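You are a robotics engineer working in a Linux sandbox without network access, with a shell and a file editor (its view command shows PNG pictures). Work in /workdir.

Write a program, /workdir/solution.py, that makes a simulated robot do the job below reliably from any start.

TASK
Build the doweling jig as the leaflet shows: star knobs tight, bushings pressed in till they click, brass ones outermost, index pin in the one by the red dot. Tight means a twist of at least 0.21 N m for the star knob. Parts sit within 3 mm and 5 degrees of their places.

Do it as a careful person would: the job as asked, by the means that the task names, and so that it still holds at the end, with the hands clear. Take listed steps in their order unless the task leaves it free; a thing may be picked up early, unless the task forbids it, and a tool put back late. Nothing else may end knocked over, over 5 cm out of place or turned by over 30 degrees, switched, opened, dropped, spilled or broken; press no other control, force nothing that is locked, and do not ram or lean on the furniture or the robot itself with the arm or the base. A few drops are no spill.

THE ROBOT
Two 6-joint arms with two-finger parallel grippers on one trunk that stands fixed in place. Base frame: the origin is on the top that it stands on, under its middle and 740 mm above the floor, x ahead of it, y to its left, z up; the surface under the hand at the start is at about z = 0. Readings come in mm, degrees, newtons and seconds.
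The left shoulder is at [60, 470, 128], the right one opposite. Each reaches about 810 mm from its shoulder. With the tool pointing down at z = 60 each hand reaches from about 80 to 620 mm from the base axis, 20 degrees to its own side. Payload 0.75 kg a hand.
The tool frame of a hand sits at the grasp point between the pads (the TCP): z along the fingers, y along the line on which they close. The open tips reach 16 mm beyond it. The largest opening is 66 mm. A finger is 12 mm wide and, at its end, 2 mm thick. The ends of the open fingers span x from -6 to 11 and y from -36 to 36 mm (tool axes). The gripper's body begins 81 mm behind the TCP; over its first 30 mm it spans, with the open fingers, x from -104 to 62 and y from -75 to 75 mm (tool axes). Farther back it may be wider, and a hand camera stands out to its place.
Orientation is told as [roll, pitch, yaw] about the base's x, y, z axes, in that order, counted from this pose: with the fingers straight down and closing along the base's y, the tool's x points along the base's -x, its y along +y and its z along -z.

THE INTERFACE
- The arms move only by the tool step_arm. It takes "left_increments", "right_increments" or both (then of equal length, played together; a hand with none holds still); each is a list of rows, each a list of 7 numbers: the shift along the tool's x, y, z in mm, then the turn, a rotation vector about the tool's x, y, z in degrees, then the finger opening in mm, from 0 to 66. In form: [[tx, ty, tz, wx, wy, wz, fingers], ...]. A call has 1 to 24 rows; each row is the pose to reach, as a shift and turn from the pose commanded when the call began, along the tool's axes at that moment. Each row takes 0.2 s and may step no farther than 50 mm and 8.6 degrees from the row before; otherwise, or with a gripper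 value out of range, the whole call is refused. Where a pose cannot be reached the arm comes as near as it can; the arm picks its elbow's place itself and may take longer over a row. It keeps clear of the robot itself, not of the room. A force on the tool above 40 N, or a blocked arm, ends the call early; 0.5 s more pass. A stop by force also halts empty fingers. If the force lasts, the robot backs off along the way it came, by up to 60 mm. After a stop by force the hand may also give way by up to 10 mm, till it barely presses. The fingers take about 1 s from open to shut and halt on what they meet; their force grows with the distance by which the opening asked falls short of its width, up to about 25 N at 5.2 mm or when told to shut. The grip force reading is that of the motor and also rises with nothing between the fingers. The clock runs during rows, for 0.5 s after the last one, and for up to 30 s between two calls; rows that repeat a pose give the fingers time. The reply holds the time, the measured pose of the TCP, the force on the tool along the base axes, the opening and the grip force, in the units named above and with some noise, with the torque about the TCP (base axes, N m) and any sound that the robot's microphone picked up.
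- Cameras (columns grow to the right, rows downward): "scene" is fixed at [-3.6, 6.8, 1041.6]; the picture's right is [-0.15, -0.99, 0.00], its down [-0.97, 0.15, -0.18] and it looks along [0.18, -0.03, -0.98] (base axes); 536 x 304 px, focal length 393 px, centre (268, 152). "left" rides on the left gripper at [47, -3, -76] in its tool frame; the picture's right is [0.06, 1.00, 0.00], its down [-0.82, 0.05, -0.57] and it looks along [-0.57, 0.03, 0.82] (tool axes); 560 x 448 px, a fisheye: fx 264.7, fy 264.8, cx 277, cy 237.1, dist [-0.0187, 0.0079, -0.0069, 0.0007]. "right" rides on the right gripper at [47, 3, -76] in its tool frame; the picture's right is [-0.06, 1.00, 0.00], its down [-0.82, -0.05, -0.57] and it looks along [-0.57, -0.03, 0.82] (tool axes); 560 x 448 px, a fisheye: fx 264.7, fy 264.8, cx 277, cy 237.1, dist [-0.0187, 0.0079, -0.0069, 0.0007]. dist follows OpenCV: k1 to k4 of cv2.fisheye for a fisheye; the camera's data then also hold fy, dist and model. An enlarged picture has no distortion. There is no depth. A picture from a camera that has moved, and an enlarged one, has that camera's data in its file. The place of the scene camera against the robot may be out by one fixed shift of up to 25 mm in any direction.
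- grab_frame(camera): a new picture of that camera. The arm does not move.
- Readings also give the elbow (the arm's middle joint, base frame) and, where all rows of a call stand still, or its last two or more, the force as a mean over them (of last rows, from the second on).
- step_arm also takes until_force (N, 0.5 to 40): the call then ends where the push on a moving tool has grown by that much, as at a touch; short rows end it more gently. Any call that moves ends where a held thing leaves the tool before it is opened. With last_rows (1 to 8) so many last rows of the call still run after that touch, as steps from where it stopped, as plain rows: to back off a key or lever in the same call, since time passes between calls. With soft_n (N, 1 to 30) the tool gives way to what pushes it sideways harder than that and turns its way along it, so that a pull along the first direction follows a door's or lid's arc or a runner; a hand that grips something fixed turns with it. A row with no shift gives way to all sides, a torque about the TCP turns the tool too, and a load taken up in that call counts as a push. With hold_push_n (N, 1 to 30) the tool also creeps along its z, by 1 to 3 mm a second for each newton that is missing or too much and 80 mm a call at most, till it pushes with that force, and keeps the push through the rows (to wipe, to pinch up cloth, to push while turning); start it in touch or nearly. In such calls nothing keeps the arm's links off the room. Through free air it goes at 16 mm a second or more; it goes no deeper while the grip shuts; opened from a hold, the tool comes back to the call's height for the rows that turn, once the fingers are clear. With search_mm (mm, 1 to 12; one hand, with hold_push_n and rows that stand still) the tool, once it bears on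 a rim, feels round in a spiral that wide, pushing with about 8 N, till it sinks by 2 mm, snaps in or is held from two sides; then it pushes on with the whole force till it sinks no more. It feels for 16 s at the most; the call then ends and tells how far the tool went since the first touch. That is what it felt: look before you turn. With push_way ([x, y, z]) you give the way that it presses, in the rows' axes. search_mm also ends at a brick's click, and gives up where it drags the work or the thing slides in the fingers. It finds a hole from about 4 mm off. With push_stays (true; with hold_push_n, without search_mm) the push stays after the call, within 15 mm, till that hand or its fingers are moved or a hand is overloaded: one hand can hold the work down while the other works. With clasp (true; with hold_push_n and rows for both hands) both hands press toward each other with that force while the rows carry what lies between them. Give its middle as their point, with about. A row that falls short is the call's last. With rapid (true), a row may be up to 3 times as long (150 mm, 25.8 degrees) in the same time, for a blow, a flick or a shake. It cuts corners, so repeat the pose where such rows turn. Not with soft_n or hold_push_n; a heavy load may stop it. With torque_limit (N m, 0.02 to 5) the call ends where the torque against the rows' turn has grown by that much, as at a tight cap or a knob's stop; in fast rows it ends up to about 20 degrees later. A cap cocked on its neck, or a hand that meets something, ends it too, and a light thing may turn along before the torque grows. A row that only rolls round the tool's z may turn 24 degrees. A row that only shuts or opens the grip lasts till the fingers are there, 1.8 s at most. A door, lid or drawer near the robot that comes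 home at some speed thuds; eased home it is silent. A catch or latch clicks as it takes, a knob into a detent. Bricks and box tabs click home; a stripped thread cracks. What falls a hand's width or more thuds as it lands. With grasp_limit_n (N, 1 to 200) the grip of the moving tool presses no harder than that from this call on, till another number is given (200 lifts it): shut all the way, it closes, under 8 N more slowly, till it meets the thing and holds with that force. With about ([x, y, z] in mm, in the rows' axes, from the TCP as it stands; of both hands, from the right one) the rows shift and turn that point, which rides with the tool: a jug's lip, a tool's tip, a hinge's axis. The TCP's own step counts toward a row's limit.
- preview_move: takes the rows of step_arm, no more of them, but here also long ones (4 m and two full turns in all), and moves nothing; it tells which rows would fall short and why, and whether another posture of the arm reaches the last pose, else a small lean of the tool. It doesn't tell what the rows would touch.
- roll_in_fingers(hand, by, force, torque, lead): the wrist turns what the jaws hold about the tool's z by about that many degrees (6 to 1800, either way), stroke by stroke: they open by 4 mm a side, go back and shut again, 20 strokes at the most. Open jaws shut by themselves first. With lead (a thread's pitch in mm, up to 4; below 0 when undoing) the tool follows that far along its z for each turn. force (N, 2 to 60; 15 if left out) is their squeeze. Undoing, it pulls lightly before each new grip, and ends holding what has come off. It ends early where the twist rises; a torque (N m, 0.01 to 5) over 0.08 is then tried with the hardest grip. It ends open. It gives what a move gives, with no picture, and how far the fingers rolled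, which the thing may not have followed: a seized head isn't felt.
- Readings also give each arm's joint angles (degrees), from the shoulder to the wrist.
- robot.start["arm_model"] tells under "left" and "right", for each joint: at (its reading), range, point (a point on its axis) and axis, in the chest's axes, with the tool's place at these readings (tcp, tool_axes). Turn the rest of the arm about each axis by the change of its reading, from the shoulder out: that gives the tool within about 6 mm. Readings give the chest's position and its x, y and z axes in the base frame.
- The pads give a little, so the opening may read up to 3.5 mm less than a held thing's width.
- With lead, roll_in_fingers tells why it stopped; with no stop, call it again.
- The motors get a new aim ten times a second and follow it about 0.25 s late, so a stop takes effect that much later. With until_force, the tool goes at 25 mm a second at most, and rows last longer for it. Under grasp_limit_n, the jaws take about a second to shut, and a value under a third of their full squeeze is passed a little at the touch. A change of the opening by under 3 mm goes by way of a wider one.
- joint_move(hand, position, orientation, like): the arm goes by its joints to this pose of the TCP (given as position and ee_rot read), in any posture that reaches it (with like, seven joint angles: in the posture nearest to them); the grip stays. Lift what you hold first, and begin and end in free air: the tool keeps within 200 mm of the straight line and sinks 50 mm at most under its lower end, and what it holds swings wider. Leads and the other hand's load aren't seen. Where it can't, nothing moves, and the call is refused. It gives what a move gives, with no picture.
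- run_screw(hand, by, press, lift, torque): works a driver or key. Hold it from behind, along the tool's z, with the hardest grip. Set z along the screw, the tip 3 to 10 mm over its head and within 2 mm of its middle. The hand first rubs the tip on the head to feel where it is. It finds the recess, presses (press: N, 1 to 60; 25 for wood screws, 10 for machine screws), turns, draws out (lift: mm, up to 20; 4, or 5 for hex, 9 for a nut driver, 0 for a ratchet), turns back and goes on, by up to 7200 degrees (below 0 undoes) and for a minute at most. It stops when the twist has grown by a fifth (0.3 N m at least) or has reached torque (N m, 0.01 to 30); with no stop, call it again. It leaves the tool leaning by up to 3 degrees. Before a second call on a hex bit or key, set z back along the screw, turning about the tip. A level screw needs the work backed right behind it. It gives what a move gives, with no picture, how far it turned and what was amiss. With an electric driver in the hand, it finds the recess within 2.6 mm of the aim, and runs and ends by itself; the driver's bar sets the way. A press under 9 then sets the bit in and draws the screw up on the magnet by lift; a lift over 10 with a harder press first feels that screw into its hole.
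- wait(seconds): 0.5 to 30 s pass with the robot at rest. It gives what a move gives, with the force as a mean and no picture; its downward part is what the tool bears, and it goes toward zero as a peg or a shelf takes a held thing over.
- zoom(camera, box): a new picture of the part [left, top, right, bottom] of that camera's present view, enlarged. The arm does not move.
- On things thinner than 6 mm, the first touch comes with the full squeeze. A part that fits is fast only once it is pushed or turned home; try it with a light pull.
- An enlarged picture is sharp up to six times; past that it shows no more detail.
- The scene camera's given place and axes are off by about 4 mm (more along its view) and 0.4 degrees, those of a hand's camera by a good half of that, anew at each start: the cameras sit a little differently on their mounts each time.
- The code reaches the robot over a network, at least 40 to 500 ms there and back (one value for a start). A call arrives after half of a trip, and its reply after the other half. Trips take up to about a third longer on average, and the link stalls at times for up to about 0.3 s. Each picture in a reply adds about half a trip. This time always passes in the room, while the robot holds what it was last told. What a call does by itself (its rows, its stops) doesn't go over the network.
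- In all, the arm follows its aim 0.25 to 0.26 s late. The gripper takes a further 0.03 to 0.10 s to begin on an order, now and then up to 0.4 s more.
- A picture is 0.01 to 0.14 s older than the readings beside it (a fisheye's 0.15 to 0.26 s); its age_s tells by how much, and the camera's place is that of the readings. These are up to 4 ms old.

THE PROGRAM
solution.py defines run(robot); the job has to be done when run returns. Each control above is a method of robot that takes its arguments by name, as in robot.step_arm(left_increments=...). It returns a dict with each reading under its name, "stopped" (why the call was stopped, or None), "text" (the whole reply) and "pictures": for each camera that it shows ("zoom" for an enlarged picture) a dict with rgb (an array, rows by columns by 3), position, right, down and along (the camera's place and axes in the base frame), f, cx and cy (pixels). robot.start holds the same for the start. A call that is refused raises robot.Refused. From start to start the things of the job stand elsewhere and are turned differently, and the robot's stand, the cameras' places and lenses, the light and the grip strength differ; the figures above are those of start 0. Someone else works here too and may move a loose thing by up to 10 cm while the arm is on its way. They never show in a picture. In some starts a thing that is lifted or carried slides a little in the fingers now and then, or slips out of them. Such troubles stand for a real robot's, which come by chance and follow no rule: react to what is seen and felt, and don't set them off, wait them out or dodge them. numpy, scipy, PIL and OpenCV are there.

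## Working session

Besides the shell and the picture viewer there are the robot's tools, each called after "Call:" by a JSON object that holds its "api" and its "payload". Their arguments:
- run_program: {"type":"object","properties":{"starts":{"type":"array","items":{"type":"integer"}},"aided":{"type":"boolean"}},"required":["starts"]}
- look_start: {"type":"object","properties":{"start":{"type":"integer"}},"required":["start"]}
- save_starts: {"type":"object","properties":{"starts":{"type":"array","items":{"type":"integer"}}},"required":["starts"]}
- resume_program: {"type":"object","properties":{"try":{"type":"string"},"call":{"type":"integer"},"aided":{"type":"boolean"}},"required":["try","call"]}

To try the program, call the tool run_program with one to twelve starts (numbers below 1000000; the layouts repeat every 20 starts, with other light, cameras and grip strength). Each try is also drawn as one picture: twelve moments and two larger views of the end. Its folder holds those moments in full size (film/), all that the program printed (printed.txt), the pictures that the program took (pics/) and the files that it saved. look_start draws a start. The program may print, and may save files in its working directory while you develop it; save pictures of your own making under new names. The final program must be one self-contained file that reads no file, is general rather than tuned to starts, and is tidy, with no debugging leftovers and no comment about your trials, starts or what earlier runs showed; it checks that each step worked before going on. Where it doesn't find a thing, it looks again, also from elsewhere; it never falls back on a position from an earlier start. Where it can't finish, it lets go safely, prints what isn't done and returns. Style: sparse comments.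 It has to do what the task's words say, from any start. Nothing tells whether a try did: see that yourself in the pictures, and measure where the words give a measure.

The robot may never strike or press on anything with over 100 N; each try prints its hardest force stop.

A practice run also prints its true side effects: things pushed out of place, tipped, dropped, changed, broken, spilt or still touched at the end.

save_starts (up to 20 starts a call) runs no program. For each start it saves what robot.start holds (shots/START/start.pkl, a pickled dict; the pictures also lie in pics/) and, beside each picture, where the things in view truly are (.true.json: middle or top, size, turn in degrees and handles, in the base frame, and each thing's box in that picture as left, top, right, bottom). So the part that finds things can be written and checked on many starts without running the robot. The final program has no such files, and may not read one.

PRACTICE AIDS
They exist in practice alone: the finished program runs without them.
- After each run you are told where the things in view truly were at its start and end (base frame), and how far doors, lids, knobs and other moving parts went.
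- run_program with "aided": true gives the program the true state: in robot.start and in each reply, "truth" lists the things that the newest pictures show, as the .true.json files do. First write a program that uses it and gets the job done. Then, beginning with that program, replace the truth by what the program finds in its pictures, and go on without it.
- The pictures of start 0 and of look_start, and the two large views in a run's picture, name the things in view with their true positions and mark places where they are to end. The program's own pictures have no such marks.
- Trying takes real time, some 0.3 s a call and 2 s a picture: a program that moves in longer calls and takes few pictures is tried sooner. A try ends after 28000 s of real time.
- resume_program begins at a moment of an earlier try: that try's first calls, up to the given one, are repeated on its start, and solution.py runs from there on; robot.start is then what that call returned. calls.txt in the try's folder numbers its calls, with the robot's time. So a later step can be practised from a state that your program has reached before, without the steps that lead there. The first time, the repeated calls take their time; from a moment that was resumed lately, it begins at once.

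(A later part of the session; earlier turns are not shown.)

```bash
cd /workdir; cat src/g_*.py src/h_*.py src/i_*.py
```

```text
# ---------------------------------------------------------------- finding things

def ring(lx, ly, z, step):
    return Shape().box(lx, ly, z, z).edges(UP, step)[0][::2]


def grid(xs, ys, z):
    return np.stack(np.meshgrid(xs, ys, [z], indexing="ij"), -1)[:, :, 0]


def peaks(score, size, least, count):
    found = np.argwhere((score == ndimage.maximum_filter(score, size)) & (score > least))
    return sorted(map(tuple, found), key=lambda index: -score[index])[:count]


class Scan:
    """A wide picture, to be searched for what the known things do not explain."""

    def __init__(self, cell, view):
        self.cell, self.view = cell, view
        self.refresh()
        bright, yellow, red = view.colours()
        light = bright / np.median(bright[self.free > 0])
        paper = np.clip((light - 1) / 0.25, -1, 1) + np.clip(yellow / 0.03 + 1, -1, 1)
        features = {"shade": 0.5 * np.log(bright + 10), "yellow": 3 * yellow, "red": 3 * red, "paper": paper / 2,
                    "wood": np.clip(yellow / 0.06, -1, 1), "brown": np.clip(red / 0.08, -1, 1)}
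        self.features = {name: image.astype(np.float16) for name, image in features.items()}

    def refresh(self):
        view = self.view
        self.camera = view.arm.camera(view.q).T
        uv = grid(np.arange(1, view.w, 4), np.arange(1, view.h, 4), 0)[..., :2].reshape(-1, 2)
        rays = view.rays(uv)
        sink = np.maximum(-rays @ self.camera[2, :3], 0.15)
        free = view.shows(uv, 6) & ~self.cell.screen(view, slack=-4)(rays * (self.camera[2, 3] / sink)[:, None])
        free = cv2.erode(free.reshape(-1, len(range(1, view.h, 4))).T.astype(np.float32), np.ones((2, 2)))
        self.free = cv2.resize(free, (view.w, view.h), interpolation=cv2.INTER_NEAREST)

    def at(self, X, names, reach):
        """These features at points of the room, and last whether the points are in sight."""
        image = np.dstack([self.features[name] * self.free for name in names] + [self.free]).astype(np.float32)
        near = np.linalg.norm((X - self.camera[:3, 3])[..., :2], axis=-1, keepdims=True) < reach
        return self.view.sample(image, self.view.project(apply(inv(self.camera), X))) * near

    def specks(self, z=6.0):
        """Small things on the table: how plainly each shows, where it is, its hue and where it was seen from."""
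        xs, ys = (c + np.arange(-420, 421, 2.0) for c in self.camera[:2, 3])
        image, score = self.at(grid(xs, ys, z), ["shade", "yellow", "red"], 410), 0
        for r in (3.5, 5.5, 8.0):
            inner, outer = cv2.GaussianBlur(image, (0, 0), 0.45 * r), cv2.GaussianBlur(image, (0, 0), 1.2)
            around = np.stack([np.roll(outer, np.rint((1.3 * r + 3) * np.array([np.cos(a), np.sin(a)])).astype(int),
                                       (0, 1)) for a in np.arange(12) * np.pi / 6])
            seen = around[..., 3] > 0.97
            contrast = np.sort(np.where(seen, np.linalg.norm((around - inner)[..., :3], axis=-1), 9), 0)[2]
            bare = np.where(seen, around[..., 1], 0).sum(0) < 0.03 * seen.sum(0)
            score = np.maximum(score, contrast * (inner[..., 3] > 0.97) * (seen.sum(0) > 7) * bare)
        found = []
        for i, j in peaks(score, 17, 0.15, 8):
            hue = "red" if image[i, j, 2] > 0.45 else "yellow" if image[i, j, 1] > 0.2 else "grey"
            found.append((score[i, j], np.array([xs[i], ys[j], z]), hue, self.camera[:3, 3]))
        return found


def pooled(scans, X, name, reach):
    """A feature's mean over all scans that show the points, and whether any does."""
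    total = sum(scan.at(X, [name], reach) for scan in scans)
    return total / np.maximum(total[..., 1:], 1)


def hunt(scans, name, inside, outside, yaws, reach=520.0, span=((-60, 620), (-600, 600)), step=4.0):
    """The places, best first, where a feature is high at the inside points and low at the outside ones."""
    pad = int(np.linalg.norm(outside[:, :2], axis=1).max() / step) + 2
    xs, ys = (np.arange(lo - pad * step, hi + pad * step, step) for lo, hi in span)
    layers = {z: pooled(scans, grid(xs, ys, z), name, reach) for z in {*inside[:, 2], *outside[:, 2]}}
    n, m, scores = len(xs) - 2 * pad, len(ys) - 2 * pad, []
    for yaw in yaws:
        score = 0
        for sign, points in ((1, inside), (-1, outside)):
            cells = np.rint(points @ yawed(yaw).T / step).astype(int) + pad
            total = sum(layers[z][i:i + n, j:j + m] for z, (i, j, _) in zip(points[:, 2], cells)) / len(points)
            score = score + np.where(total[..., 1] > 0.65, sign * total[..., 0] / (0.3 + 0.7 * total[..., 1]), -9)
        scores.append(score)
    scores = np.array(scores)
    return [(scores[:, i, j].max(), flat(xs[i + pad], ys[j + pad], 0, yaws[scores[:, i, j].argmax()]))
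            for i, j in peaks(scores.max(0), int(pad * 0.7) * 2 + 1, 0.6, 3)]


def hunt_slabs(scans, name, lx, ly, top):
    inside = np.vstack([ring(lx - 10, ly - 10, z, lx / 8) for z in (0.2 * top, 0.8 * top)])
    outside = ring(lx + 12 + top, ly + 12 + top, top / 2, lx / 16)
    return hunt(scans, name, inside, outside, np.arange(0, 180, 4))


def hunt_leaflets(scans):
    sides = [(0, y, z) for z in (10, 70, 140) for y in (-1, 1)]
    inside = apply(SLOPE, [(0, y, z) for z in (6, 70, 140) for y in np.linspace(-203, 203, 9)])
    outside = np.vstack([[(-8, y, 0) for y in np.linspace(-200, 200, 14)],
                         *(apply(SLOPE, np.multiply(sides, [1, y, 1])) for y in (219, 235))])
    return hunt(scans, "paper", inside.round(), outside.round(), np.arange(-30, 31, 2), 700, ((280, 640), (-400, 900)))


# ---------------------------------------------------------------- moving about

CRUISE, FAR_EDGE = 84.0, 600.0
OPEN_SPOTS = list(product((210.0, 290.0), (0.0, -130.0, 130.0, -250.0, 250.0)))
LEANS = (0, 10, -10, 20, -20, 30, -30, 45, -45)
UNFIT = 90.0


class Mover(Cell):
    """Chooses poses and ways that keep the hands clear of things."""

    def room(self, X, skip=()):
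        """How far each point keeps from the things and the walls."""
        room = np.minimum(X[..., 1] - self.wall, FAR_EDGE - X[..., 0])
        for shape, T in self.solids(skip):
            room = np.minimum(room, shape.distance(apply(inv(T), X)))
        return room

    def costs(self, arm, poses, opening, skip=()):
        """How awkward these poses of the hand are; from UNFIT on they won't do."""
        hand = hand_cloud(opening)
        X = np.array([apply(T, hand) for T in poses])
        room = np.minimum(self.room(X, skip), 4 * X[..., 2] + 4).min(1)
        slack = np.array([arm.slack(T) for T in poses])
        roll = np.array([max(abs(arm.roll(T)), abs(arm.posture(T)[3])) for T in poses])
        lean = np.array([180 - tilt_of(T) for T in poses])
        forearm = np.array([np.linspace(arm.posture(T)[0], apply(T, [0, 0, -HAND]), 9) for T in poses])
        missed = [sum(25 if differ(T, other, 70, 40) else 75 for other in arm.missed if apart(T, other) < 40) for T in poses]
        return (2.5 * lack(room, 9) + 0.3 * lack(slack, 20) + 0.02 * roll + 0.5 * lean + missed
                + 100 * ((room < 1) | (slack < 0) | (roll > 164) | (lean > 62) | (POLE.distance(forearm).min(1) < 50)))

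    def travel(self, arm, goal, opening=None):
        self.park(self.left if arm is self.right else self.right)
        self.cross(arm, goal, opening)

    def park(self, arm):
        if not arm.parked:
            self.cross(arm, facing([310, np.sign(arm.shoulder[1]) * 410, 215], 0))
        arm.parked = True

    def cross(self, arm, goal, opening=None):
        """Up, across and down to the goal."""
        X, start, arm.parked = hand_cloud(max(arm.asked, opening or 0)), arm.T, False
        if arm.held:
            X = np.vstack([X, apply(arm.held.local, arm.held.shape.cloud())])
        a, b = (arm.eased(raised(T, lack(apply(T, X)[:, 2].min(), CRUISE))) for T in (start, goal))
        routes = [[start, goal]] * bool(apart(start, goal) < 70) + [[start, a, b, goal]]
        for spot in sorted(OPEN_SPOTS, key=lambda p: apart(flat(*p, 0), a) + apart(flat(*p, 0), b)):
            p = [*spot, max(a[2, 3], b[2, 3])]
            routes.append([start, a, *(facing(p, arm.bearing(p) + arm.roll(T)) for T in (a, b)), b, goal])
        best = None
        for route in routes:
            path = [start] + [arm.eased(T) for A, B in pairwise(route) for T in arm.line(A, B)[1:]]
            room = self.room(np.array([apply(T, X) for T in path]), [arm.held]).min(1)
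            squeeze = lack(room.min(), min(room[0] - 2, room[-1] - 2, 12))
            if best is None or squeeze < best[0] - 1:
                best = squeeze, path
            if not squeeze:
                break
        arm.follow(best[1], opening=opening, rest=2)
        if np.linalg.norm(gap(arm.T, best[1][-1])[:3]) > 12:
            arm.missed.append(goal)
            raise Trouble(f"the {arm.side} arm fell short of {goal[:3, 3].round()}")

    def overlook(self, arm, X, z):
        """Takes the hand to about this height, where its camera sees the points well."""
        middle, poses, extra = X.mean(0), [], []
        inward = unit([250 - middle[0], 0.5 * arm.shoulder[1] - middle[1], 0])
        for shift, roll in product((0, 50, 110), range(-135, 136, 45)):
            p = np.array([*middle[:2], z]) + shift * inward
            heading = arm.bearing(p) + roll
            poses.append(arm.eased(facing(p + 20 * yawed(heading)[:, 0], heading)))
            seen = apply(inv(poses[-1]), X)
            shown = arm.fisheye.shows(arm.fisheye.project(apply(inv(arm.mount), seen)), 12)
            shown &= ~behind_fingers(arm.mount[:3, 3], seen, arm.opening if arm.held else OPEN)
            extra.append(0.15 * shift + 60 * (1 - shown.mean()) + 0.02 * abs(roll - arm.roll(arm.T)))
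        costs = self.costs(arm, poses, OPEN, [arm.held]) + extra
        self.travel(arm, poses[costs.argmin()], None if arm.held else OPEN)

    def nearest_arm(self, p):
        holding = [arm for arm in self.arms if arm.held and np.linalg.norm((p - arm.shoulder)[:2]) < 640]
        return min(holding or self.arms, key=lambda arm: np.linalg.norm(p - arm.shoulder))

    def best_turn(self, arm, part, grip, target):
        """The cost and the turn about its own axis with which a part, gripped so, is best set at the target."""
        turns = range(0, 360, part.kind.period if part.kind.big else 15)
        poses = [target @ flat(0, 0, part.kind.clearance(grip) + 0.5, deg) @ inv(grip) for deg in turns]
        costs = self.costs(arm, poses, part.kind.opening, [part])
        return costs.min(), turns[costs.argmin()]

    def best_grasp(self, part, target, most):
        """The arm and the grip, leaning by `most` at the most, that serve best to take a part to the target, or None."""
        kind, T, options = part.kind, part.T, []
        level, tips = np.arctan2(T[2, 1], T[2, 0]) / DEG * (tilt_of(T) > 40), hand_cloud(kind.opening)[:12]
        for arm, lean in product(self.arms, (lean for lean in LEANS if abs(lean) <= most)):
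            if np.linalg.norm((T[:3, 3] - arm.shoulder)[:2]) > 720 or any(cost < abs(lean) for cost, *_ in options):
                continue
            turns = level + np.arange(0, 360, min(kind.period, 180) or 15)
            poses = [T @ flat(0, 0, 0, deg) @ inv(kind.grip(lean)) for deg in turns]
            X = np.array([apply(P, tips) for P in poses])
            lifts = np.minimum(lack(np.minimum(self.room(X, [part]), X[..., 2]).min(1), 1.3), 4)
            poses = [raised(P, mm) for P, mm in zip(poses, lifts)]
            costs = self.costs(arm, poses, kind.opening, [part]) + [40 * abs(P[2, 1]) * (not kind.big) for P in poses]
            for k in np.argsort(costs)[:1 + kind.big]:
                grip = inv(poses[k]) @ T
                onward = self.best_turn(arm, part, grip, target)[0] if costs[k] < UNFIT else UNFIT
                if onward < UNFIT:
                    options.append((costs[k] + onward, arm, grip))
        return min(options, key=lambda option: option[0])[1:] if options else None


# ---------------------------------------------------------------- looking round

VANTAGES = [(300, 400, 105), (170, 130, 70), (330, 300, 20), (250, 130, -30), (60, 160, -80), (200, 200, -115)]
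BENCH_X, BENCH_Y = np.arange(-100, 640, 4.0), np.arange(-620, 620, 4.0)


def bench_cell(p):
    return round((p[0] - BENCH_X[0]) / 4), round((p[1] - BENCH_Y[0]) / 4)


class Finder(Mover):
    """Finds the parts, and learns from them how the hands truly stand."""

    def __init__(self, robot):
        super().__init__(robot)
        self.block, self.fence, self.plate, self.stand, self.pin = map(self.add, (BLOCK, FENCE, PLATE, STAND, PIN))
        self.washers, self.knobs = [self.add(WASHER) for _ in range(2)], [self.add(KNOB) for _ in range(2)]
        self.steel = [self.add(BUSHING, "steel bushing") for _ in STEEL_X]
        self.brass = [self.add(BUSHING, "brass bushing") for _ in BRASS_X]
        self.clutter = np.zeros((len(BENCH_X), len(BENCH_Y)), bool)

    @property
    def jig(self):
        """The part that shows where the jig is."""
        return self.plate if self.plate.known and self.plate.parent is self.fence else self.fence

    def vantage(self, arm, x, y, roll):
        side = np.sign(arm.shoulder[1])
        p = [x, side * y, 290]
        self.travel(arm, arm.eased(facing(p, arm.bearing(p) + side * roll)), None if arm.held else OPEN)
        return self.picture(arm)

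    def survey(self):
        slabs, scans = (self.block, self.fence, self.plate), []
        for arm in (self.right, self.left):
            for vantage in VANTAGES:
                view = self.vantage(arm, *vantage)
                if vantage is VANTAGES[0]:
                    self.find_fingers(view)
                for part in slabs:
                    if part.known:
                        self.match(view, part, least=0.85, noise=ROUGH)
                scans.append(Scan(self, view))
                for part in slabs:
                    if not part.known:
                        self.spot_slab(scans[-1], part, 0.9, ROUGH)
        for scan, part in product(scans[::-1], slabs):
            if part.known:
                self.match(scan.view, part, least=0.85, noise=FAIR)
        self.map_bench(scans)
        for part in slabs:
            if not part.known:
                self.find(part)
        self.find_washers(scans)
        self.find_bushings()
        self.find_loose(scans, [part for part in (*self.knobs, self.pin) if not part.known])

    def map_bench(self, scans):
        """Notes the leaflets, the wall and the wooden rests."""
        for scan in scans:
            scan.refresh()
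        self.fixtures += [(LEAFLET, T) for score, T in hunt_leaflets(scans) if score > 0.8]
        for scan in scans:
            scan.refresh()
        ys = np.arange(-520, -900, -6.0)
        total = pooled(scans[:len(VANTAGES)], grid(np.arange(200, 520, 8.0), ys, 0), "wood", 600).sum(0)
        tone = total[:, 0] / (total[:, 1] + 1e-3)
        self.wall = min(self.wall, ys[np.argmax(tone > tone[0] / 2)] + 20)
        wood, seen = np.moveaxis(pooled(scans, grid(BENCH_X, BENCH_Y, 8), "wood", 330), 2, 0)
        self.clutter = ndimage.binary_opening((seen > 0.9) & (wood > np.median(wood[seen > 0.9]) + 0.5), np.ones((2, 2)))

    def spot_slab(self, scan, part, least, noise=EXACT):
        """Looks for the block, the stand, the fence or the plate in one wide picture."""
        face = self.jig if part is self.fence else part
        kind, on_part = face.kind, np.eye(4) if face is part else face.local
        levels = [(kind.height, doubt([50, 50, 0.2], [0.1, 0.1, 4]))]
        if face is not part:
            levels, least = [(FENCE_H + PLATE_H, levels[0][1])], least - 0.1
        elif kind is PLATE:
            levels = [(21, doubt([50, 50, 4], [6, 2.5, 4]))] + [(38, doubt([50, 50, 7], [10, 7, 4]))] * (part.last is not None)
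        lx, ly = 2 * kind.shape.boxes[0][1][:2]
        for top, spread in levels:
            for score, T in hunt_slabs([scan], "brown" if kind is PLATE else "wood", lx, ly, top):
                if part.last is not None and abs(yaw_of(inv(part.last) @ T)) > 90:
                    T = T @ flat(0, 0, 0, 180)
                guesses = [raised(T, top) @ flat(0, 0, 0, deg) for deg in range(0, kind.period, 180) if score > 1.0]
                fits = [(self.trial(scan.view, kind, guess, spread, 8), guess) for guess in guesses]
                fit, guess = max(fits, key=lambda pair: pair[0].merit if pair[0] else 0, default=(None, None))
                if fit and fit.bears_out(least):
                    part.put(None, guess @ inv(on_part), spread)
                    self.take_in(scan.view, face, fit, noise)
                    scan.refresh()
                    return
                if fit and fit.bears_out(0.65):
                    part.last = scan.camera @ fit.T

    def face_plate(self, view):
        """Only its holes tell which way round the plate lies."""
        straight, turned = (self.trial(view, PLATE, self.plate.frame() @ flat(0, 0, 0, deg), doubt(2, 1), skip=[self.plate])
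                            for deg in (0, 180))
        if straight and turned and turned.quality > straight.quality + 0.08:
            self.plate.turn(180)

    def adopt(self, view, part, parent, guesses, spread, least):
        """Takes the part to be at the best of these poses on its parent, if the picture bears that out."""
        best = 0
        for T in guesses:
            axes = adjoint(pose(R=T[:3, :3].T))
            own = axes @ spread @ axes.T
            fit = self.trial(view, part.kind, parent.frame() @ T if parent else Frame(T), own)
            if fit and fit.bears_out(least) and fit.count > 25 and fit.merit > best:
                if self.room(apply(view.arm.camera(view.q).T @ fit.T, -2 * UP), [parent]) > 0:
                    best, found = fit.merit, (T, own, fit)
        if best:
            part.put(parent, *found[:2])
            self.take_in(view, part, found[2])
        return part.known

    def tint(self, view, T, radii):
        """Yellowness and redness on rings round a part's top."""
        X = [r * yawed(deg)[0] for r in radii for deg in range(0, 360, 15)]
        uv = view.project(apply(inv(view.arm.camera(view.q).T) @ T, X))
        return view.sample(np.dstack(view.colours()[1:]), uv[None])[0].T

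    def find_washers(self, scans):
        for _, T in hunt_slabs(scans, "wood", 90, 40, STAND.height):
            guess = raised(T, STAND.height)
            arm, X = self.nearest_arm(T[:3, 3]), apply(guess, 1.3 * STAND.shape.cloud())
            self.overlook(arm, X, 150)
            view = self.picture(arm, X)
            if self.adopt(view, self.stand, None, [guess], doubt([8, 8, 0.3], [0.1, 0.1, 5]), 0.6):
                for washer, x in zip(self.washers, PEGS_X):
                    self.adopt(view, washer, self.stand, [pose([x, 0, PEG_TOP - STAND.height])], doubt([1, 1, 0.5], 1), 0.5)
                return

    def find_bushings(self):
        """Sorts the bushings in the block by colour. Glare bleaches brass, so it may take several views."""
        arm, bushings = self.nearest_arm(self.block.T[:3, 3]), self.steel + self.brass
        seats, play = [pose([x, y, HEAD_H]) for x, y in POCKETS], doubt([0.5, 0.5, 0.3], 1)
        quality, top, whole = np.zeros((3, len(seats)))
        for shift in (0, -60, 60):
            self.overlook(arm, self.block.cloud() + shift * self.block.T[:3, 0], 190)
            self.sight(arm, self.block)
            view = self.picture(arm, self.block.cloud())
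            self.match(view, self.block)
            for k, seat in enumerate(seats):
                head = pose([*seat[:2, 3], PIN_STANDS - 0.7])
                if np.median(self.tint(view, self.block.T @ head, [3])[1]) > 0.15:
                    if not self.pin.known:
                        self.adopt(view, self.pin, self.block, [head], doubt([0.7, 0.7, 1], 1.5), 0.4)
                    continue
                fit = self.trial(view, BUSHING, self.block.frame() @ seat, play, skip=bushings)
                if fit and fit.count > 25 and fit.quality > 0.4:
                    quality[k] = max(quality[k], fit.quality)
                    top[k] = max(top[k], np.median(self.tint(view, self.block.T @ seat, [6.3])[0]))
                    whole[k] = max(whole[k], np.percentile(self.tint(view, self.block.T @ seat, [3, 4.5, 6, 7.5])[0], 80))
            filled = sorted(np.argsort(-quality)[:len(bushings)], key=lambda k: top[k] + whole[k])
            print("   pockets", quality.round(2).tolist(), top.round(2).tolist(), whole.round(2).tolist())
            if quality[filled].min() > 0.55 and np.diff((top + whole)[filled])[len(self.steel) - 1] > 0.2:
                break
        for part, k in zip(bushings, filled):
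            if quality[k]:
                part.put(self.block, seats[k], play)

    def find_loose(self, scans, parts):
        """Looks closely at the specks in these scans till the parts are found."""
        for scan in scans:
            scan.refresh()
        tried, wooden = [], ndimage.binary_dilation(self.clutter, iterations=3)
        for _, p, hue, eye in sorted((speck for scan in scans for speck in scan.specks()), key=lambda speck: -speck[0]):
            wanted = [part for part in parts if not part.known and (part.kind is PIN) == (hue == "red")]
            if not (wanted and -50 < p[0] < 560 and abs(p[1]) < 560) or len(tried) > 3 + len(parts):
                continue
            part, kind, arm = wanted[0], wanted[0].kind, self.nearest_arm(p)
            guesses = []
            for T in kind.standing() + kind.lying() * (part.last is not None):
                mark = apply(T, kind.mark)
                guesses.append(pose(eye + (p - eye) * (mark - eye)[2] / (p - eye)[2] - mark) @ T)
            p = apply(guesses[-1], kind.mark)
            if self.room(p) < 3 or any(np.linalg.norm((p - other)[:2]) < 25 for other in tried):
                continue
            if hue != "yellow" or (part in self.brass and not wooden[bench_cell(p)]):
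                tried.append(p)
                self.overlook(arm, ball(p, 30), 150)
                view = self.picture(arm, np.vstack([ball(apply(T, kind.mark), 42) for T in guesses]))
                self.adopt(view, part, None, guesses, doubt([9, 9, 0.4], [1, 1, 8]), 0.55 if part.last is None else 0.65)

    def find_near(self, part):
        """Looks for a part that stuck near where it was last."""
        arm, X = self.nearest_arm(part.last[:3, 3]), apply(part.last, part.shape.cloud())
        self.overlook(arm, X, part.last[2, 3] + 110)
        view = self.picture(arm, np.vstack([ball(p, 20) for p in X]))
        self.adopt(view, part, None, [part.last], doubt([3, 3, 7], [5, 4, 2]), 0.78)

    def find_atop(self, part):
        """Looks for a small part that fell on the jig, the block or the stand."""
        kind = part.kind
        poses = sum(map(kind.standing, kind.stows), kind.standing() + kind.lying())
        for base in sorted((self.jig, self.block, self.stand), key=lambda base: apart(base.T, part.last)):
            if part.known or not base.placed:
                continue
            arm, (lx, ly, _) = self.nearest_arm(base.T[:3, 3]), base.shape.boxes[0][1]
            self.overlook(arm, base.cloud(), base.T[2, 3] + 130)
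            self.sight(arm, base)
            for x in np.linspace(-lx, lx, 2 * round(lx / 45) + 1)[1::2]:
                if not part.known:
                    view = self.picture(arm, ball(apply(base.T, [x, 0, 10]), 70))
                    self.adopt(view, part, base, [pose([x, 0, 0]) @ T for T in poses], doubt([22, ly / 2, 0.5], [1, 1, 8]), 0.75)
            if part.known:
                part.hand_to(None, EXACT)

    def find(self, part):
        """Looks for a lost part where it was last, then from all round."""
        p = np.array([250.0, 0, 0]) if part.last is None else part.last[:3, 3]
        arms = sorted(self.arms, key=lambda arm: arm is not self.nearest_arm(p))
        if part.last is not None and part.kind.entry and p[2] < 100:
            self.find_near(part)
        for arm, vantage in [(arms[0], None), *product(arms, VANTAGES)]:
            if part.known:
                return
            if vantage:
                view = self.vantage(arm, *vantage)
            else:
                self.overlook(arm, ball(p * [1, 1, 0], 120), 250)
                view = self.picture(arm)
            if part.kind.big:
                self.spot_slab(Scan(self, view), part, 0.82 if vantage else 0.72)
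            else:
                self.find_loose([Scan(self, view)], [part])
                if not vantage and part.last is not None:
                    self.find_atop(part)
        if not part.known:
            raise Trouble(f"the {part.name} is nowhere to be seen")

    def locate(self, part):
        if not part.placed:
            self.find(part.root if part.known else part)

    def close_up(self, arm, part):
        return self.picture(arm, None if part.kind.big else np.vstack([ball(p, 9) for p in part.cloud()]))

    def sight(self, arm, part):
        """Makes sure that a part is where it is thought to be, and measures it."""
        view = self.close_up(arm, part)
        if not self.match(view, part, NUDGED):
            (part.root if part.kind.big else part).lose()
            raise Trouble(f"the {part.name} is not where it was")
        return view
```

```bash
cd /workdir; cat src/j_*.py; cat x_slip.py
```

```text
# ---------------------------------------------------------------- the job

TRIES = 8
TIGHT, NEARLY_HOME = 0.35, 1400
FINGERTIP = np.array([0, 0, TIP_Z])


class Job(Finder):
    """The steps of the leaflet."""

    def free_map(self, skip):
        """How far each spot of the bench lies from what stands on it."""
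        taken = self.clutter | np.any([self.room(grid(BENCH_X, BENCH_Y, z), skip) < 2 for z in (6, 18, 35)], 0)
        return 4 * ndimage.distance_transform_edt(~taken)

    def choose_site(self):
        """A pose for the fence where both hands reach the studs and the knobs can be turned."""
        sites = [flat(x, y, FENCE_H, deg) for x, y, deg in product(range(170, 340, 8), range(-104, 105, 8), range(0, 360, 10))]
        sites = np.array([self.fence.T, self.fence.T @ flat(0, 0, 0, 180)] + sites)
        outline = [(x, y, 0) for x in np.linspace(-130, 130, 14) for y in (-40, -11, 18)]
        X = np.array([(STUD_X, 0, 0), (-STUD_X, 0, 0)] + outline) @ sites[:, :3, :3].transpose(0, 2, 1) + sites[:, None, :3, 3]
        cells = [(X[..., 0] - BENCH_X[0]) / 4, (X[..., 1] - BENCH_Y[0]) / 4]
        low = ndimage.map_coordinates(self.free_map([self.fence]), cells, order=1).min(1)
        high = self.room(X[:, :2] + [0, 0, 135]).min(1)
        left, right = (np.linalg.norm((X - arm.shoulder)[..., :2], axis=2) for arm in self.arms)
        costs = (2 * lack(low, 28) + 40 * lack(low, 10) + 0.7 * lack(high, 140) + 10 * lack(high, 105)
                 + lack(540, right[:, :2].max(1)) + 10 * lack(564, right[:, :2].max(1)) + 0.1 * right[:, 2:].mean(1)
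                 + 0.5 * lack(555, left[:, :2].max(1)) + 10 * lack(600, left[:, :2].max(1)))
        costs[:2] -= 15
        k = costs.argmin()
        print("   site", k, sites[k][:2, 3], round(yaw_of(sites[k])), "cost %.0f low %.0f high %.0f left %.0f right %.0f" % (costs[k], low[k], high[k], left[k, :2].max(), right[k, :2].max()))
        return sites[k]

    def free_spot(self, arm, part):
        """A pose on the bench where the part can be put down and taken up again at ease."""
        X = grid(BENCH_X, BENCH_Y, 0)
        reach = np.linalg.norm((X - arm.shoulder)[..., :2], axis=2)
        need = np.linalg.norm(part.shape.cloud()[:, :2], axis=1).max() + 35
        costs = (5 * lack(self.free_map([part]), need) + lack(self.room(X + [0, 0, 120], [part]), 140) + lack(reach, 290)
                 + lack(480, reach) + 5 * lack(450, abs(X[..., 1])) + 0.05 * np.linalg.norm(X - part.T[:3, 3], axis=2))
        return flat(*X.reshape(-1, 3)[costs.argmin(), :2], part.kind.height, yaw_of(part.T))

    # ---- taking up and putting down

    def fetch(self, part, target):
        """The arm that holds the part in a way that serves for the target. That may take a stop on the bench."""
        if part.known and isinstance(part.parent, Arm):
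            arm = part.parent
            if part.kind.suits(part.local) and self.best_turn(arm, part, part.local, target)[0] < UNFIT:
                return arm
            self.put_down(arm, self.free_spot(arm, part))
        self.locate(part)
        if self.best_grasp(part, target, part.kind.lean) is None:
            spot = self.free_spot(self.nearest_arm(part.T[:3, 3]), part)
            self.put_down(self.take(part, spot, max(LEANS)), spot)
        return self.take(part, target, part.kind.lean)

    def seize(self, part, target, lean):
        kind, grasp = part.kind, self.best_grasp(part, target, lean)
        if grasp is None:
            part.lose()
            raise Trouble(f"no hand can take the {part.name} to its place")
        arm, grip = grasp
        if not kind.big:
            deg = np.arctan2(-grip[1, 0], grip[1, 1]) / DEG
            deg -= wrap(deg, kind.period) if kind.period else 0
            part.turn(deg)
            grip = grip @ flat(0, 0, 0, deg)

        def goal(mm=0.0):
            return raised(part.T @ inv(grip), mm)
        planned = goal()
        self.travel(arm, goal(kind.depth + 20), kind.opening)
        if part.parent is self.block:
            self.sight(arm, self.block)
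        view = self.sight(arm, part)
        if part is self.plate:
            self.face_plate(view)
        if differ(planned, goal(), 15, 15):
            raise Trouble(f"the {part.name} lies otherwise than it seemed")
        over = arm.eased(goal(kind.depth + 6))
        arm.follow(arm.line(arm.T, over) + arm.line(over, arm.short_of(goal(), 5))[1:], 12)
        arm.aim(goal(), FINGERTIP, 0.6)
        for _ in range(2):
            if arm.T[2, 3] > goal(1)[2, 3]:
                arm.dip(goal(), FINGERTIP, touching=True)
        miss = gap(goal(), arm.T)
        if np.linalg.norm(miss[:3]) > 4:
            raise Trouble(f"the fingers did not get round the {part.name}")
        arm.fingers(0)
        if not arm.grips(kind):
            arm.fingers(kind.opening)
            part.lose()
            raise Trouble(f"the fingers missed the {part.name}")
        part.hand_to(arm, doubt([0.7, 0.7 + abs(miss[1]), 0.7], [1, 2, 2]))
        arm.held = part
        return arm

    def take(self, part, target, lean):
        arm = self.seize(part, target, lean)
        arm.rise(part.kind.draw + 6, 8, rest=2)
        self.check_grip(arm)
        return arm

    def check_grip(self, arm, around=()):
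        """Measures how the held part lies between the fingers."""
        part = arm.held
        part.loosen([0.15, 0.1, 0.15], [0.2, 0.5, 0.2])
        view = self.picture(arm, None if part.kind.big else np.vstack([*(ball(p, 5) for p in part.cloud()), *around]))
        if not arm.grips(part.kind) or not (self.match(view, part, SLID) or self.match(view, part, 6 * SLID)):
            self.shed(arm)
            raise Trouble(f"the {part.name} has slipped in the fingers")
        return view

    def shed(self, arm):
        """Frees the hand of its part, however that lies between the fingers."""
        part = arm.held
        if arm.grips(part.kind):
            p = self.free_spot(arm, part)[:3, 3] + (TIP_Z - part.kind.depth) * UP
            low = arm.eased(facing(p, arm.bearing(p) + arm.roll(arm.T)))
            self.travel(arm, raised(low, 45))
            arm.go(low, 5, touching=True)
        self.let_go(arm)
        part.lose()

    def let_go(self, arm):
        part = arm.held
        part.hand_to(None, doubt([1, 1, 2], 1))
        arm.held = None
        arm.fingers(part.kind.opening)

    def put_down(self, arm, target):
        part = arm.held
        deg = self.best_turn(arm, part, part.local, target)[1]

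        def goal(mm):
            return raised(target @ flat(0, 0, 0, deg) @ inv(part.local), mm)
        self.travel(arm, goal(45))
        self.check_grip(arm)
        low = part.kind.clearance(part.local)
        for mm, pace in ((low + 6, 8), (low - 2, 3)):
            arm.go(goal(mm), pace, touching=True)
            if arm.T[2, 3] > goal(mm + 6)[2, 3]:
                self.clutter |= part.shape.distance(apply(inv(target), grid(BENCH_X, BENCH_Y, target[2, 3] - 1))) < 0
                raise Trouble(f"something lies under the {part.name}")
        self.let_go(arm)
        part.rests()
        arm.rise(part.kind.depth + 25, rest=2)
        self.sight(arm, part)

    # ---- fitting

    def sight_studs(self, arm, over):
        """The held plate would hide the fence from above, so each stud is looked at from beside it."""
        aside = 80 * np.sign(over[:3, 1] @ (arm.shoulder - over[:3, 3]))
        for along in (90, -70):
            views = [arm.eased(raised(over @ pose([along, aside, 0]), mm)) for mm in (0, 40, 80)]
            X = np.vstack([hand_cloud(OPEN), apply(arm.held.local, PLATE.shape.cloud())])
            self.travel(arm, max(views, key=lambda T: min(self.room(apply(T, X), [arm.held]).min(), 10)))
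            self.sight(arm, self.fence)

    def enter(self, arm, seat, deg=None):
        """Lines the held part up with its seat on the fence and starts it in. Gives the tool's pose by height."""
        part, kind = arm.held, arm.held.kind
        self.locate(self.jig)
        if deg is None:
            deg = self.best_turn(arm, part, part.local, self.fence.T @ seat)[1]

        def goal(mm=0.0):
            return raised(self.fence.T @ seat @ flat(0, 0, 0, deg) @ inv(part.local), kind.entry + mm)

        def depth():
            return (apply(goal(), tip) - apply(arm.T, tip))[2]

        def check(around=()):
            grip, view = part.local, self.check_grip(arm, around)
            if differ(grip, part.local, 5, 5) or not kind.suits(part.local):
                raise Trouble(f"the {part.name} has slid in the fingers")
            return view
        if kind.big:
            self.sight_studs(arm, goal(24))
            self.travel(arm, arm.eased(goal(40)))
            check()
        else:
            self.travel(arm, arm.eased(goal(24)))
            self.sight(arm, self.jig)
        arm.go(arm.short_of(goal(), 7), 12, rest=2)
        self.match(check([ball(apply(self.fence.T @ seat, [0, 0, -kind.height / 2]), 24)]), self.jig)
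        tip = apply(part.local, [0, 0, -kind.height])
        if differ(arm.T, arm.short_of(goal(), 7), 4, 1.5 if kind.big else 3.5) or depth() > -2:
            arm.go(arm.short_of(goal(), 7), 6)
        arm.aim(goal(), tip, 0.45 if kind.big else 0.3, 0.2 if kind.big else 3)
        report(arm, goal(), tip, "aimed")
        arm.dip(goal(-3.5), tip, touching=True)
        report(arm, goal(), tip, "dipped")
        if kind is KNOB:
            check()
            return goal
        for mm in (1.0, 1.9):
            if depth() < 2.2:
                arm.wiggle(goal(), tip, mm, 6 if kind.big else 3)
                report(arm, goal(), tip, "wiggled")
        if depth() < 2.0:
            self.fence.loosen([1, 1, 0], [0, 0, 0.5])
            raise Trouble(f"the {part.name} did not go in")
        return goal

    def lower(self, arm, goal):
        """Lets a part that has started in go all the way down, with a wiggle where it sticks."""
        part, kind = arm.held, arm.held.kind
        clear = kind.clearance(part.local)
        for mm in (0, 1.2, 2.2):
            if mm:
                self.check_grip(arm)
                arm.wiggle(goal(clear - kind.entry), apply(part.local, [0, 0, -kind.height]), mm, 3)
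            arm.go(goal(clear - kind.entry + (0.5 if kind is WASHER else -1.2)), 3.5, touching=True)
            report(arm, goal(clear - kind.entry), FINGERTIP, "down")
            if arm.T[2, 3] < goal(clear - kind.entry + 2.5)[2, 3]:
                return
        self.fence.loosen([2, 2, 0], [0, 0, 1])
        raise Trouble(f"the {part.name} sticks")

    def leave(self, arm, seat, play):
        part = arm.held
        self.let_go(arm)
        part.put(self.fence, seat, play)
        self.fence.loosen([1, 1, 0], [0, 0, 0.5])
        arm.rise(part.kind.depth + 18, 8, rest=2)

    def inspect(self, part, seat):
        """Looks, if need be from a second place, whether a part that was let go sits in its seat."""
        self.locate(self.jig)
        arm = min(self.arms, key=lambda arm: np.linalg.norm((arm.T - part.T)[:3, 3]))
        for again in (np.linalg.norm((arm.T - part.T)[:3, 3]) > 60, True):
            if again:
                arm = self.nearest_arm(part.T[:3, 3])
                self.overlook(arm, part.cloud(), part.T[2, 3] + 75)
            if not part.kind.big:
                self.sight(arm, self.jig)
            if self.match(self.close_up(arm, part), part, NUDGED if part.kind.big else None, 0.75 if part.kind.big else 0.6):
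                print("   height %.1f" % (part.local[2, 3] - seat[2, 3]))
                if part.local[2, 3] < seat[2, 3] + 2.5:
                    return
        part.lose()
        raise Trouble(f"the {part.name} does not sit in its place")

    def lay_fence(self):
        for part in (self.fence, self.pin, *self.knobs):
            self.locate(part)
        site = self.choose_site()
        if self.fence.parent or apart(site, self.fence.T) > 1 or abs(wrap(yaw_of(inv(site) @ self.fence.T), 180)) > 1:
            self.put_down(self.fetch(self.fence, site), site)
        if abs(yaw_of(inv(site) @ self.fence.T)) > 90:
            self.fence.turn(180)

    def fit_loose(self, part, seat, play):
        """Fits a part that only has to be lowered into place."""
        if part.parent is not self.fence:
            self.locate(self.jig)
            arm = self.fetch(part, self.fence.T @ seat)
            self.lower(arm, self.enter(arm, seat))
            self.leave(arm, seat, play)
        self.inspect(part, seat)

    def fit_plate(self):
        self.fit_loose(self.plate, pose([0, -STUD_Y, PLATE_H]), doubt([0.3, 0.3, 0.2], [0.2, 0.1, 0.15]))

    def fit_washer(self, washer, x):
        self.fit_loose(washer, pose([x, 0, PLATE_H + WASHER.height]), doubt([0.3, 0.3, 0.3], 0.5))

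    def fit_pin(self):
        self.fit_loose(self.pin, pose([BRASS_X[1], SEAT_Y - STUD_Y, PLATE_H + HEAD_H + PIN_STANDS]), doubt([0.2, 0.2, 1.5], 0.7))

    def sweep(self, arm, seat, skip):
        """The widest range of the wrist's roll in which the hand turns freely over a stud."""
        p, rolls = (self.fence.T @ seat)[:3, 3], np.arange(-160, 161, 10)
        X = np.array([apply(facing(p, arm.bearing(p) + roll), hand_cloud(KNOB.opening)) for roll in rolls])
        runs, count = ndimage.label(self.room(X, skip).min(1) > 4)
        free = max((rolls[runs == k] for k in range(1, count + 1)), key=len, default=[0])
        if np.ptp(free) < 70:
            raise Trouble("there is no room to turn the knob")
        return free[0], free[-1]

    def fit_knob(self, knob, x):
        seat, started = pose([x, 0, PLATE_H + WASHER.height + KNOB.height]), knob.parent is self.fence
        self.locate(self.jig)
        target = self.fence.T @ seat
        arm = self.seize(knob, target, 0) if started else self.fetch(knob, target)
        low, high = self.sweep(arm, seat, [knob, *self.washers])
        if not started:
            upright = facing(target[:3, 3], arm.bearing(target[:3, 3]) + high - 4)
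            self.enter(arm, seat, yaw_of(inv(target) @ upright @ knob.local))
        turned, tight = self.tighten(arm, low, high, NEARLY_HOME * started)
        self.belief.loosen(self.fence, adjoint(seat) @ doubt([1.5, 1.5, 0], [0, 0, 3]) @ adjoint(seat).T)
        if not NEARLY_HOME <= turned <= 2 * NEARLY_HOME:
            self.unscrew(arm, low, high, turned + 200 if tight else 0)
            raise Trouble("the star knob did not take the thread")
        self.leave(arm, seat @ flat(0, 0, 0, yaw_of(inv(self.fence.T) @ knob.T)), doubt([0.3, 0.3, 1], [0.5, 0.5, 15]))
        if not tight:
            raise Trouble("the star knob is not yet tight")
        self.sight(arm, self.jig)

    def regrip(self, arm, deg):
        """Takes the knob anew, whole lobes farther round."""
        arm.fingers(KNOB.opening)
        arm.spin(np.fix(deg / 60) * 60, then=0)
        print("   regrip", arm.T[:3, 3], arm.opening, "idle", round(arm.twist, 2), arm.force)
        if not arm.grips(KNOB):
            raise Trouble("the star knob has left the stud")

    def tighten(self, arm, low, high, turned):
        """Turns the held knob down stroke by stroke. Near the end the hand bears on it, or the jig would turn along."""
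        steps, bearing = 0, 0
        while not (steps > 1 and arm.twist > TIGHT):
            roll = arm.roll(arm.T)
            if turned > 2 * NEARLY_HOME or steps > 16:
                return turned, False
            push = 10 + steps // 4 * 4 if steps or turned + roll - low > NEARLY_HOME else 0
            if roll - low < 12:
                self.regrip(arm, roll - high - 5)
                bearing, steps = 0, min(steps, 1)
                continue
            if push != bearing:
                arm.play([arm.q], push=push)
                bearing = push
            if steps:
                arm.spin(3, 1.5)
                steps = steps + 1 if steps < 4 or arm.twist > 0.12 else 0
                print("   step %.2f" % arm.twist, arm.force, arm.T[:3, 3])
            else:
                deg = min(roll - low, 299)
                if arm.spin(deg, 13 if push else 22, lead=deg / 360 * PITCH, torque_limit=0.1)["stopped"]:
                    steps, bearing = 1, 0
                print("   stroke", round(turned + roll - arm.roll(arm.T)), arm.T[:3, 3], "twist %.2f" % arm.twist, arm.force)
            turned += roll - arm.roll(arm.T)
        print("   tight after", round(turned))
        return turned, True

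    def unscrew(self, arm, low, high, deg):
        while deg > 0:
            if high - arm.roll(arm.T) < 12:
                self.regrip(arm, arm.roll(arm.T) - low + 5)
            stroke = min(high - arm.roll(arm.T), 299)
            arm.spin(-stroke, 15, lead=-stroke / 360 * PITCH)
            deg -= stroke

    def fit_bushing(self, bushing, x):
        seat = pose([x, SEAT_Y - STUD_Y, PLATE_H + HEAD_H])
        self.locate(self.jig)
        arm, clicks = self.fetch(bushing, self.fence.T @ seat), self.clicks
        goal = self.enter(arm, seat)
        for push in (0, 6, 12, 14, 22):
            if self.clicks > clicks or not arm.grips(BUSHING):
                break
            with suppress(Trouble):
                if push == 14 and arm.T[2, 3] < goal(-8)[2, 3]:
                    # The fingertips may stand on the plate, so they take hold higher up.
                    arm.fingers(BUSHING.opening)
                    arm.go(goal(3 - BUSHING.entry), 2, touching=True)
                    arm.fingers(0)
                arm.go(goal(-BUSHING.entry if push else -9), 2 if push else 3, push=push, touching=True)
            report(arm, goal(-BUSHING.entry), FINGERTIP, "push %d" % push)
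        print("   click", self.clicks - clicks)
        if self.clicks == clicks:
            raise Trouble(f"the {bushing.name} did not click")
        with suppress(Trouble):
            self.leave(arm, seat, doubt([0.15, 0.15, 0.5], 0.5))

    # ---- the whole

    def recover(self):
        """Notes what has left the fingers and takes the hands up."""
        self.call("wait", seconds=0.5)
        for arm in self.arms:
            if arm.held and not arm.grips(arm.held.kind):
                self.shed(arm)
            if arm.T[2, 3] < 130:
                arm.rise(30, 8)

    def persist(self, step, *arguments):
        for attempt in range(TRIES):
            try:
                if attempt:
                    self.recover()
                return step(*arguments)
            except Trouble as trouble:
                if attempt == TRIES - 1:
                    raise
                print(f"Trying again: {trouble}.")

    def withdraw(self):
        for arm in sorted(self.arms, key=lambda arm: arm.parked):
            for _ in range(3):
                with suppress(Trouble):
                    if arm.held:
                        self.recover()
                    if arm.held:
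                        self.shed(arm)
                    self.park(arm)

    def steps(self):
        studs = (STUD_X, -STUD_X)
        return ([("looking round", self.survey), ("fence", self.lay_fence), ("plate", self.fit_plate)]
                + [("washer", self.fit_washer, *pair) for pair in zip(self.washers, studs)]
                + [("star knob", self.fit_knob, *pair) for pair in zip(self.knobs, studs)]
                + [(part.name, self.fit_bushing, part, x) for part, x in zip(self.steel + self.brass, STEEL_X + BRASS_X)]
                + [("index pin", self.fit_pin)])


def run(robot):
    job = Job(robot)
    steps = job.steps()
    try:
        while steps:
            job.persist(*steps[0][1:])
            steps.pop(0)
        print("The jig is built.")
    except Trouble as trouble:
        print(f"Stopped: {trouble}. Not done: {', '.join(step[0] for step in steps)}.")
    job.withdraw()
_follow, _take = Arm.follow, Job.take
PLAN = {}
def take(self, part, target, lean):
    if part not in PLAN:
        rng = np.random.default_rng(int(abs(self.robot.start['left_position'][0]) * 1000) + len(PLAN))
        big = part.kind.big
        PLAN[part] = [rng.choice([1, 2, 2, 2, 3]) if not big or rng.random() < .4 else -1, 0, rng.uniform(.25, .9)]
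    return _take(self, part, target, lean)
def follow(self, path, pace=36.0, **options):
    part = self.held
    if part in PLAN:
        plan = PLAN[part]; plan[1] += 1
        if plan[1] == plan[0]:
            k = max(2, int(len(path) * plan[2])) if plan[0] == 2 else len(path)
            _follow(self, path[:k], pace)
            if len(path[k - 1:k + 6]) > 1:
                try: _follow(self, path[k - 1:k + 6], pace, opening=part.kind.width + 6)
                except Trouble: pass
            else: self.fingers(part.kind.width + 5)
            self.fingers(0)
            raise Trouble('INJECTED %s phase %d at %s' % (part.name, plan[0], self.T[:3, 3].round()))
    return _follow(self, path, pace, **options)
Arm.follow, Job.take, TRIES = follow, take, 5
_ps2 = Job.persist
def ps2(self, step, *a):
    try: _ps2(self, step, *a)
    except Trouble as t:
        if self.stepno < 3 or 'dev stop' in str(t): raise
        print('GAVE UP', step.__name__, t); self.withdraw()
Job.persist = ps2
```

```bash
cd /workdir; ls runs | tail -22 | tr '\n' ' '; grep -h -A1 -E "push (0|6|12|14|22)" runs/018_start*/detail.txt | grep -E "push|click" | head -40; grep -h "push " runs/01[5-9]_start*/detail.txt | awk '{print $3}' | sort | uniq -c
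```

```text
019_start80 019_start82 019_start83 019_start84 019_start86 019_start88 019_start90 019_start91 019_start93 019_start94 019_start95 019_start97 020_start11 020_start12 020_start14 021_start103 021_start104 021_start108 021_start110 021_start113 021_start115 021_start117   #294 push 6 [ 0.3 -0.3  0.5] [-0.3  0.2 -0.1] F [ 2.4  3.4 12.7] w 15.7
   click 1
  #319 push 6 [ 0.  -0.4  0.5] [ 0.1  0.2 -0.1] F [ 1.2  3.7 14.6] w 15.7
   click 1
  #344 push 6 [0.1 0.1 0.4] [-0.1  0.4 -0.1] F [ 1.4  2.5 15.2] w 14.8
   click 1
  #369 push 6 [0.2 0.1 0.3] [-0.1  0.1  0.3] F [ 2.6  4.7 13.4] w 15.4
   click 1
  #389 push 6 [ 0.1  0.2 -0.3] [-0.  -0.   0.2] F [ 2.9  4.9 13.7] w 14.8
   click 1
  #409 push 6 [ 0.3 -0.2  0.2] [ 0.   0.1 -0.3] F [-0.1  4.8 13.9] w 14.8
   click 1
  #290 push 6 [-0.1 -1.   0.4] [-0.   0.3 -0. ] F [ 3.  10.  -0.3] w 15.0
   click 1
  #309 push 6 [-0.1 -0.2  0.7] [-0.   0.1  0.2] F [ 0.8  0.3 11.9] w 15.0
   click 1
  #335 push 6 [-1.  -1.4 -1.6] [-0.2  0.3  0.2] F [-0.8  0.3  8.2] w 15.0
   click 1
  #357 push 6 [-0.4 -1.2  0.3] [0.  0.4 0.1] F [ 0.7  0.  13. ] w 15.0
   click 1
  #377 push 6 [-0.  -0.1  0.4] [-0.1  0.1 -0. ] F [ 1.2  3.3 12.4] w 15.0
   click 1
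  #284 push 6 [-0.1 -0.7  0.6] [ 0.  -0.1 -0.2] F [-1.7 -5.6  8.1] w 15.6
   click 1
  #306 push 6 [-0.2 -0.5  0.4] [ 0.1 -0.1  0.1] F [ 0.7  3.5 12.6] w 15.6
   click 1
  #337 push 6 [ 0.  -0.9  0.5] [-0.   0.4  0.5] F [ 0.7  4.1 13.9] w 15.0
   click 1
  #359 push 6 [ 0.1 -0.3  0.6] [ 0.1 -0.   0. ] F [ 1.3  3.5 15.1] w 15.9
   click 1
  #383 push 6 [0.1 0.1 0.3] [ 0.1 -0.1  0.1] F [-2.8 -5.  10.1] w 15.3
   click 1
  #409 push 6 [-0.1 -0.1  0.6] [ 0.2 -0.1  0.1] F [ 1.2  4.1 16.8] w 15.6
   click 1
  #247 push 6 [-0.2  0.2  1.1] [ 0.2  0.  -0.1] F [ 5.3 15.3  3.4] w 15.0
   click 1
  #276 push 6 [-0.5 -0.1  0.7] [-0.3  0.2  0.2] F [ 3.5  8.1 14.5] w 15.9
   click 1
  #298 push 6 [-0.2 -0.3  0.8] [-0.1  0.2  0.1] F [ 2.7 11.  -0.2] w 15.0
   click 1
      2 12
     67 6
```

```bash
cd /workdir; cat ev.py | head -40; for s in 115 117; do echo == $s; grep -v "^ " runs/021_start$s/detail.txt | cut -c1-150 | head -60; done
```

```text
"""events after injected drops: python ev.py run"""
import sys,glob,re,pickle,numpy as np
for d in sorted(glob.glob(f'runs/{sys.argv[1]}_start*')):
    L=pickle.load(open(d+'/log.pkl','rb')); txt=open(d+'/printed.txt').read() if 0 else None
    steps=open(d+'/detail.txt').read().split(' == step ')[1:]
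    nums=[int(re.search(r'call (\d+)',s)[1]) for s in steps]+[len(L)]
    for s,a,b in zip(steps,nums,nums[1:]):
        m=re.search(r'INJECTED (.*?) phase (\d) at \[(.*?)\]',s)
        if not m or (sys.argv[2:] and sys.argv[2] not in m[1]): continue
        p=np.array(m[3].split(),float)
        n0=int(re.findall(r'#(\d+)',s[:m.start()])[-1]) if '#' in s[:m.start()] else a
        key=m[1].split()[-1]; before=[t['centre'] for n,k,e in L[:n0+1] for t in e.get('truth') or [] if key in t['name'] ]
        got=None
        for i in range(n0+1,b):
            if L[i][0]=='step_arm' or not L[i][2].get('cams'): continue
            c=[t for t in L[i][2].get('truth') or [] if key in t['name'] and 'block' not in t['name'] and not any(np.linalg.norm(np.subtract(t['centre'],o))<1.1 for o in before[-60:])]
            if c and any(L[j][0]=='wait' for j in range(n0,i)):
                t=min(c,key=lambda t:np.linalg.norm(t['centre'][:2]-p[:2])); got=(i,[int(x) for x in t['centre']],t['tilt']); break
        msgs=[re.sub(r'the (steel |brass |star |index )?(bushing|knob|pin|washer) ?','',x)[:22] for x in re.findall(r'(?:Trying again:|GAVE UP \w+) (.*)',s[m.end():])]
        print(d[-3:],'#%d'%a,key,'ph',m[2],'truth',got,b-a,'FAIL' if 'GAVE' in s else 'ok',msgs)
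== 115
Trying again: INJECTED washer phase 2 at [321. -14.  88.].
Trying again: INJECTED washer phase 3 at [118. -91.  77.].
Trying again: the washer is nowhere to be seen.
Trying again: the washer is nowhere to be seen.
Trying again: the washer is nowhere to be seen.
GAVE UP fit_washer the washer is nowhere to be seen
Trying again: the star knob is not where it was.
Trying again: INJECTED star knob phase 3 at [319. -13.  83.].
Trying again: the star knob has slid in the fingers.
Trying again: INJECTED star knob phase 2 at [  -3. -180.   68.].
Trying again: INJECTED steel bushing phase 3 at [213. -73.  78.].
Trying again: INJECTED steel bushing phase 3 at [243. -63.  77.].
Trying again: the plate is not where it was.
Trying again: the fence is nowhere to be seen.
Trying again: the fence is nowhere to be seen.
GAVE UP fit_bushing the fence is nowhere to be seen
Trying again: the fence is nowhere to be seen.
Trying again: the fence is nowhere to be seen.
Trying again: the fence is nowhere to be seen.
Trying again: the fence is nowhere to be seen.
GAVE UP fit_bushing the fence is nowhere to be seen
Trying again: the fence is nowhere to be seen.
Trying again: the fence is nowhere to be seen.
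Trying again: the fence is nowhere to be seen.
Trying again: the fence is nowhere to be seen.
GAVE UP fit_bushing the fence is nowhere to be seen
Trying again: the fence is nowhere to be seen.
Trying again: the fence is nowhere to be seen.
Trying again: the fence is nowhere to be seen.
Trying again: the fence is nowhere to be seen.
GAVE UP fit_bushing the fence is nowhere to be seen
Trying again: the fence is nowhere to be seen.
Trying again: the fence is nowhere to be seen.
Trying again: the fence is nowhere to be seen.
Trying again: the fence is nowhere to be seen.
GAVE UP fit_bushing the fence is nowhere to be seen
Trying again: the fence is nowhere to be seen.
Trying again: the fence is nowhere to be seen.
Trying again: the fence is nowhere to be seen.
Trying again: the fence is nowhere to be seen.
GAVE UP fit_pin the fence is nowhere to be seen
The jig is built.
sim 3460 s real 4002 s cpu 223 s
== 117
Trying again: the plate has slid in the fingers.
Trying again: INJECTED washer phase 2 at [327.   4.  99.].
Trying again: INJECTED washer phase 3 at [143.  51.  75.].
Trying again: the washer is nowhere to be seen.
Trying again: the washer is nowhere to be seen.
Trying again: the washer is nowhere to be seen.
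GAVE UP fit_washer the washer is nowhere to be seen
Trying again: INJECTED star knob phase 2 at [254. -42. 110.].
Trying again: the star knob is not where it was.
Trying again: the star knob is not where it was.
Trying again: the star knob is not where it was.
GAVE UP fit_knob the star knob is not where it was
Trying again: INJECTED star knob phase 3 at [143.  56.  86.].
Trying again: the star knob has slid in the fingers.
Trying again: the star knob has left the stud.
Trying again: the plate is not where it was.
GAVE UP fit_knob the fence is nowhere to be seen
Trying again: the fence is nowhere to be seen.
Trying again: the fence is nowhere to be seen.
Trying again: the fence is nowhere to be seen.
Trying again: the fence is nowhere to be seen.
GAVE UP fit_bushing the fence is nowhere to be seen
Trying again: the fence is nowhere to be seen.
Trying again: the fence is nowhere to be seen.
Trying again: the fence is nowhere to be seen.
Trying again: the fence is nowhere to be seen.
GAVE UP fit_bushing the fence is nowhere to be seen
Trying again: the fence is nowhere to be seen.
Trying again: the fence is nowhere to be seen.
Trying again: the fence is nowhere to be seen.
Trying again: the fence is nowhere to be seen.
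GAVE UP fit_bushing the fence is nowhere to be seen
Trying again: the fence is nowhere to be seen.
Trying again: the fence is nowhere to be seen.
Trying again: the fence is nowhere to be seen.
Trying again: the fence is nowhere to be seen.
GAVE UP fit_bushing the fence is nowhere to be seen
Trying again: the fence is nowhere to be seen.
Trying again: the fence is nowhere to be seen.
Trying again: the fence is nowhere to be seen.
Trying again: the fence is nowhere to be seen.
GAVE UP fit_bushing the fence is nowhere to be seen
Trying again: the fence is nowhere to be seen.
Trying again: the fence is nowhere to be seen.
Trying again: the fence is nowhere to be seen.
Trying again: the fence is nowhere to be seen.
GAVE UP fit_bushing the fence is nowhere to be seen
Trying again: the fence is nowhere to be seen.
Trying again: the fence is nowhere to be seen.
Trying again: the fence is nowhere to be seen.
Trying again: the fence is nowhere to be seen.
GAVE UP fit_pin the fence is nowhere to be seen
The jig is built.
sim 4040 s real 4593 s cpu 257 s
```

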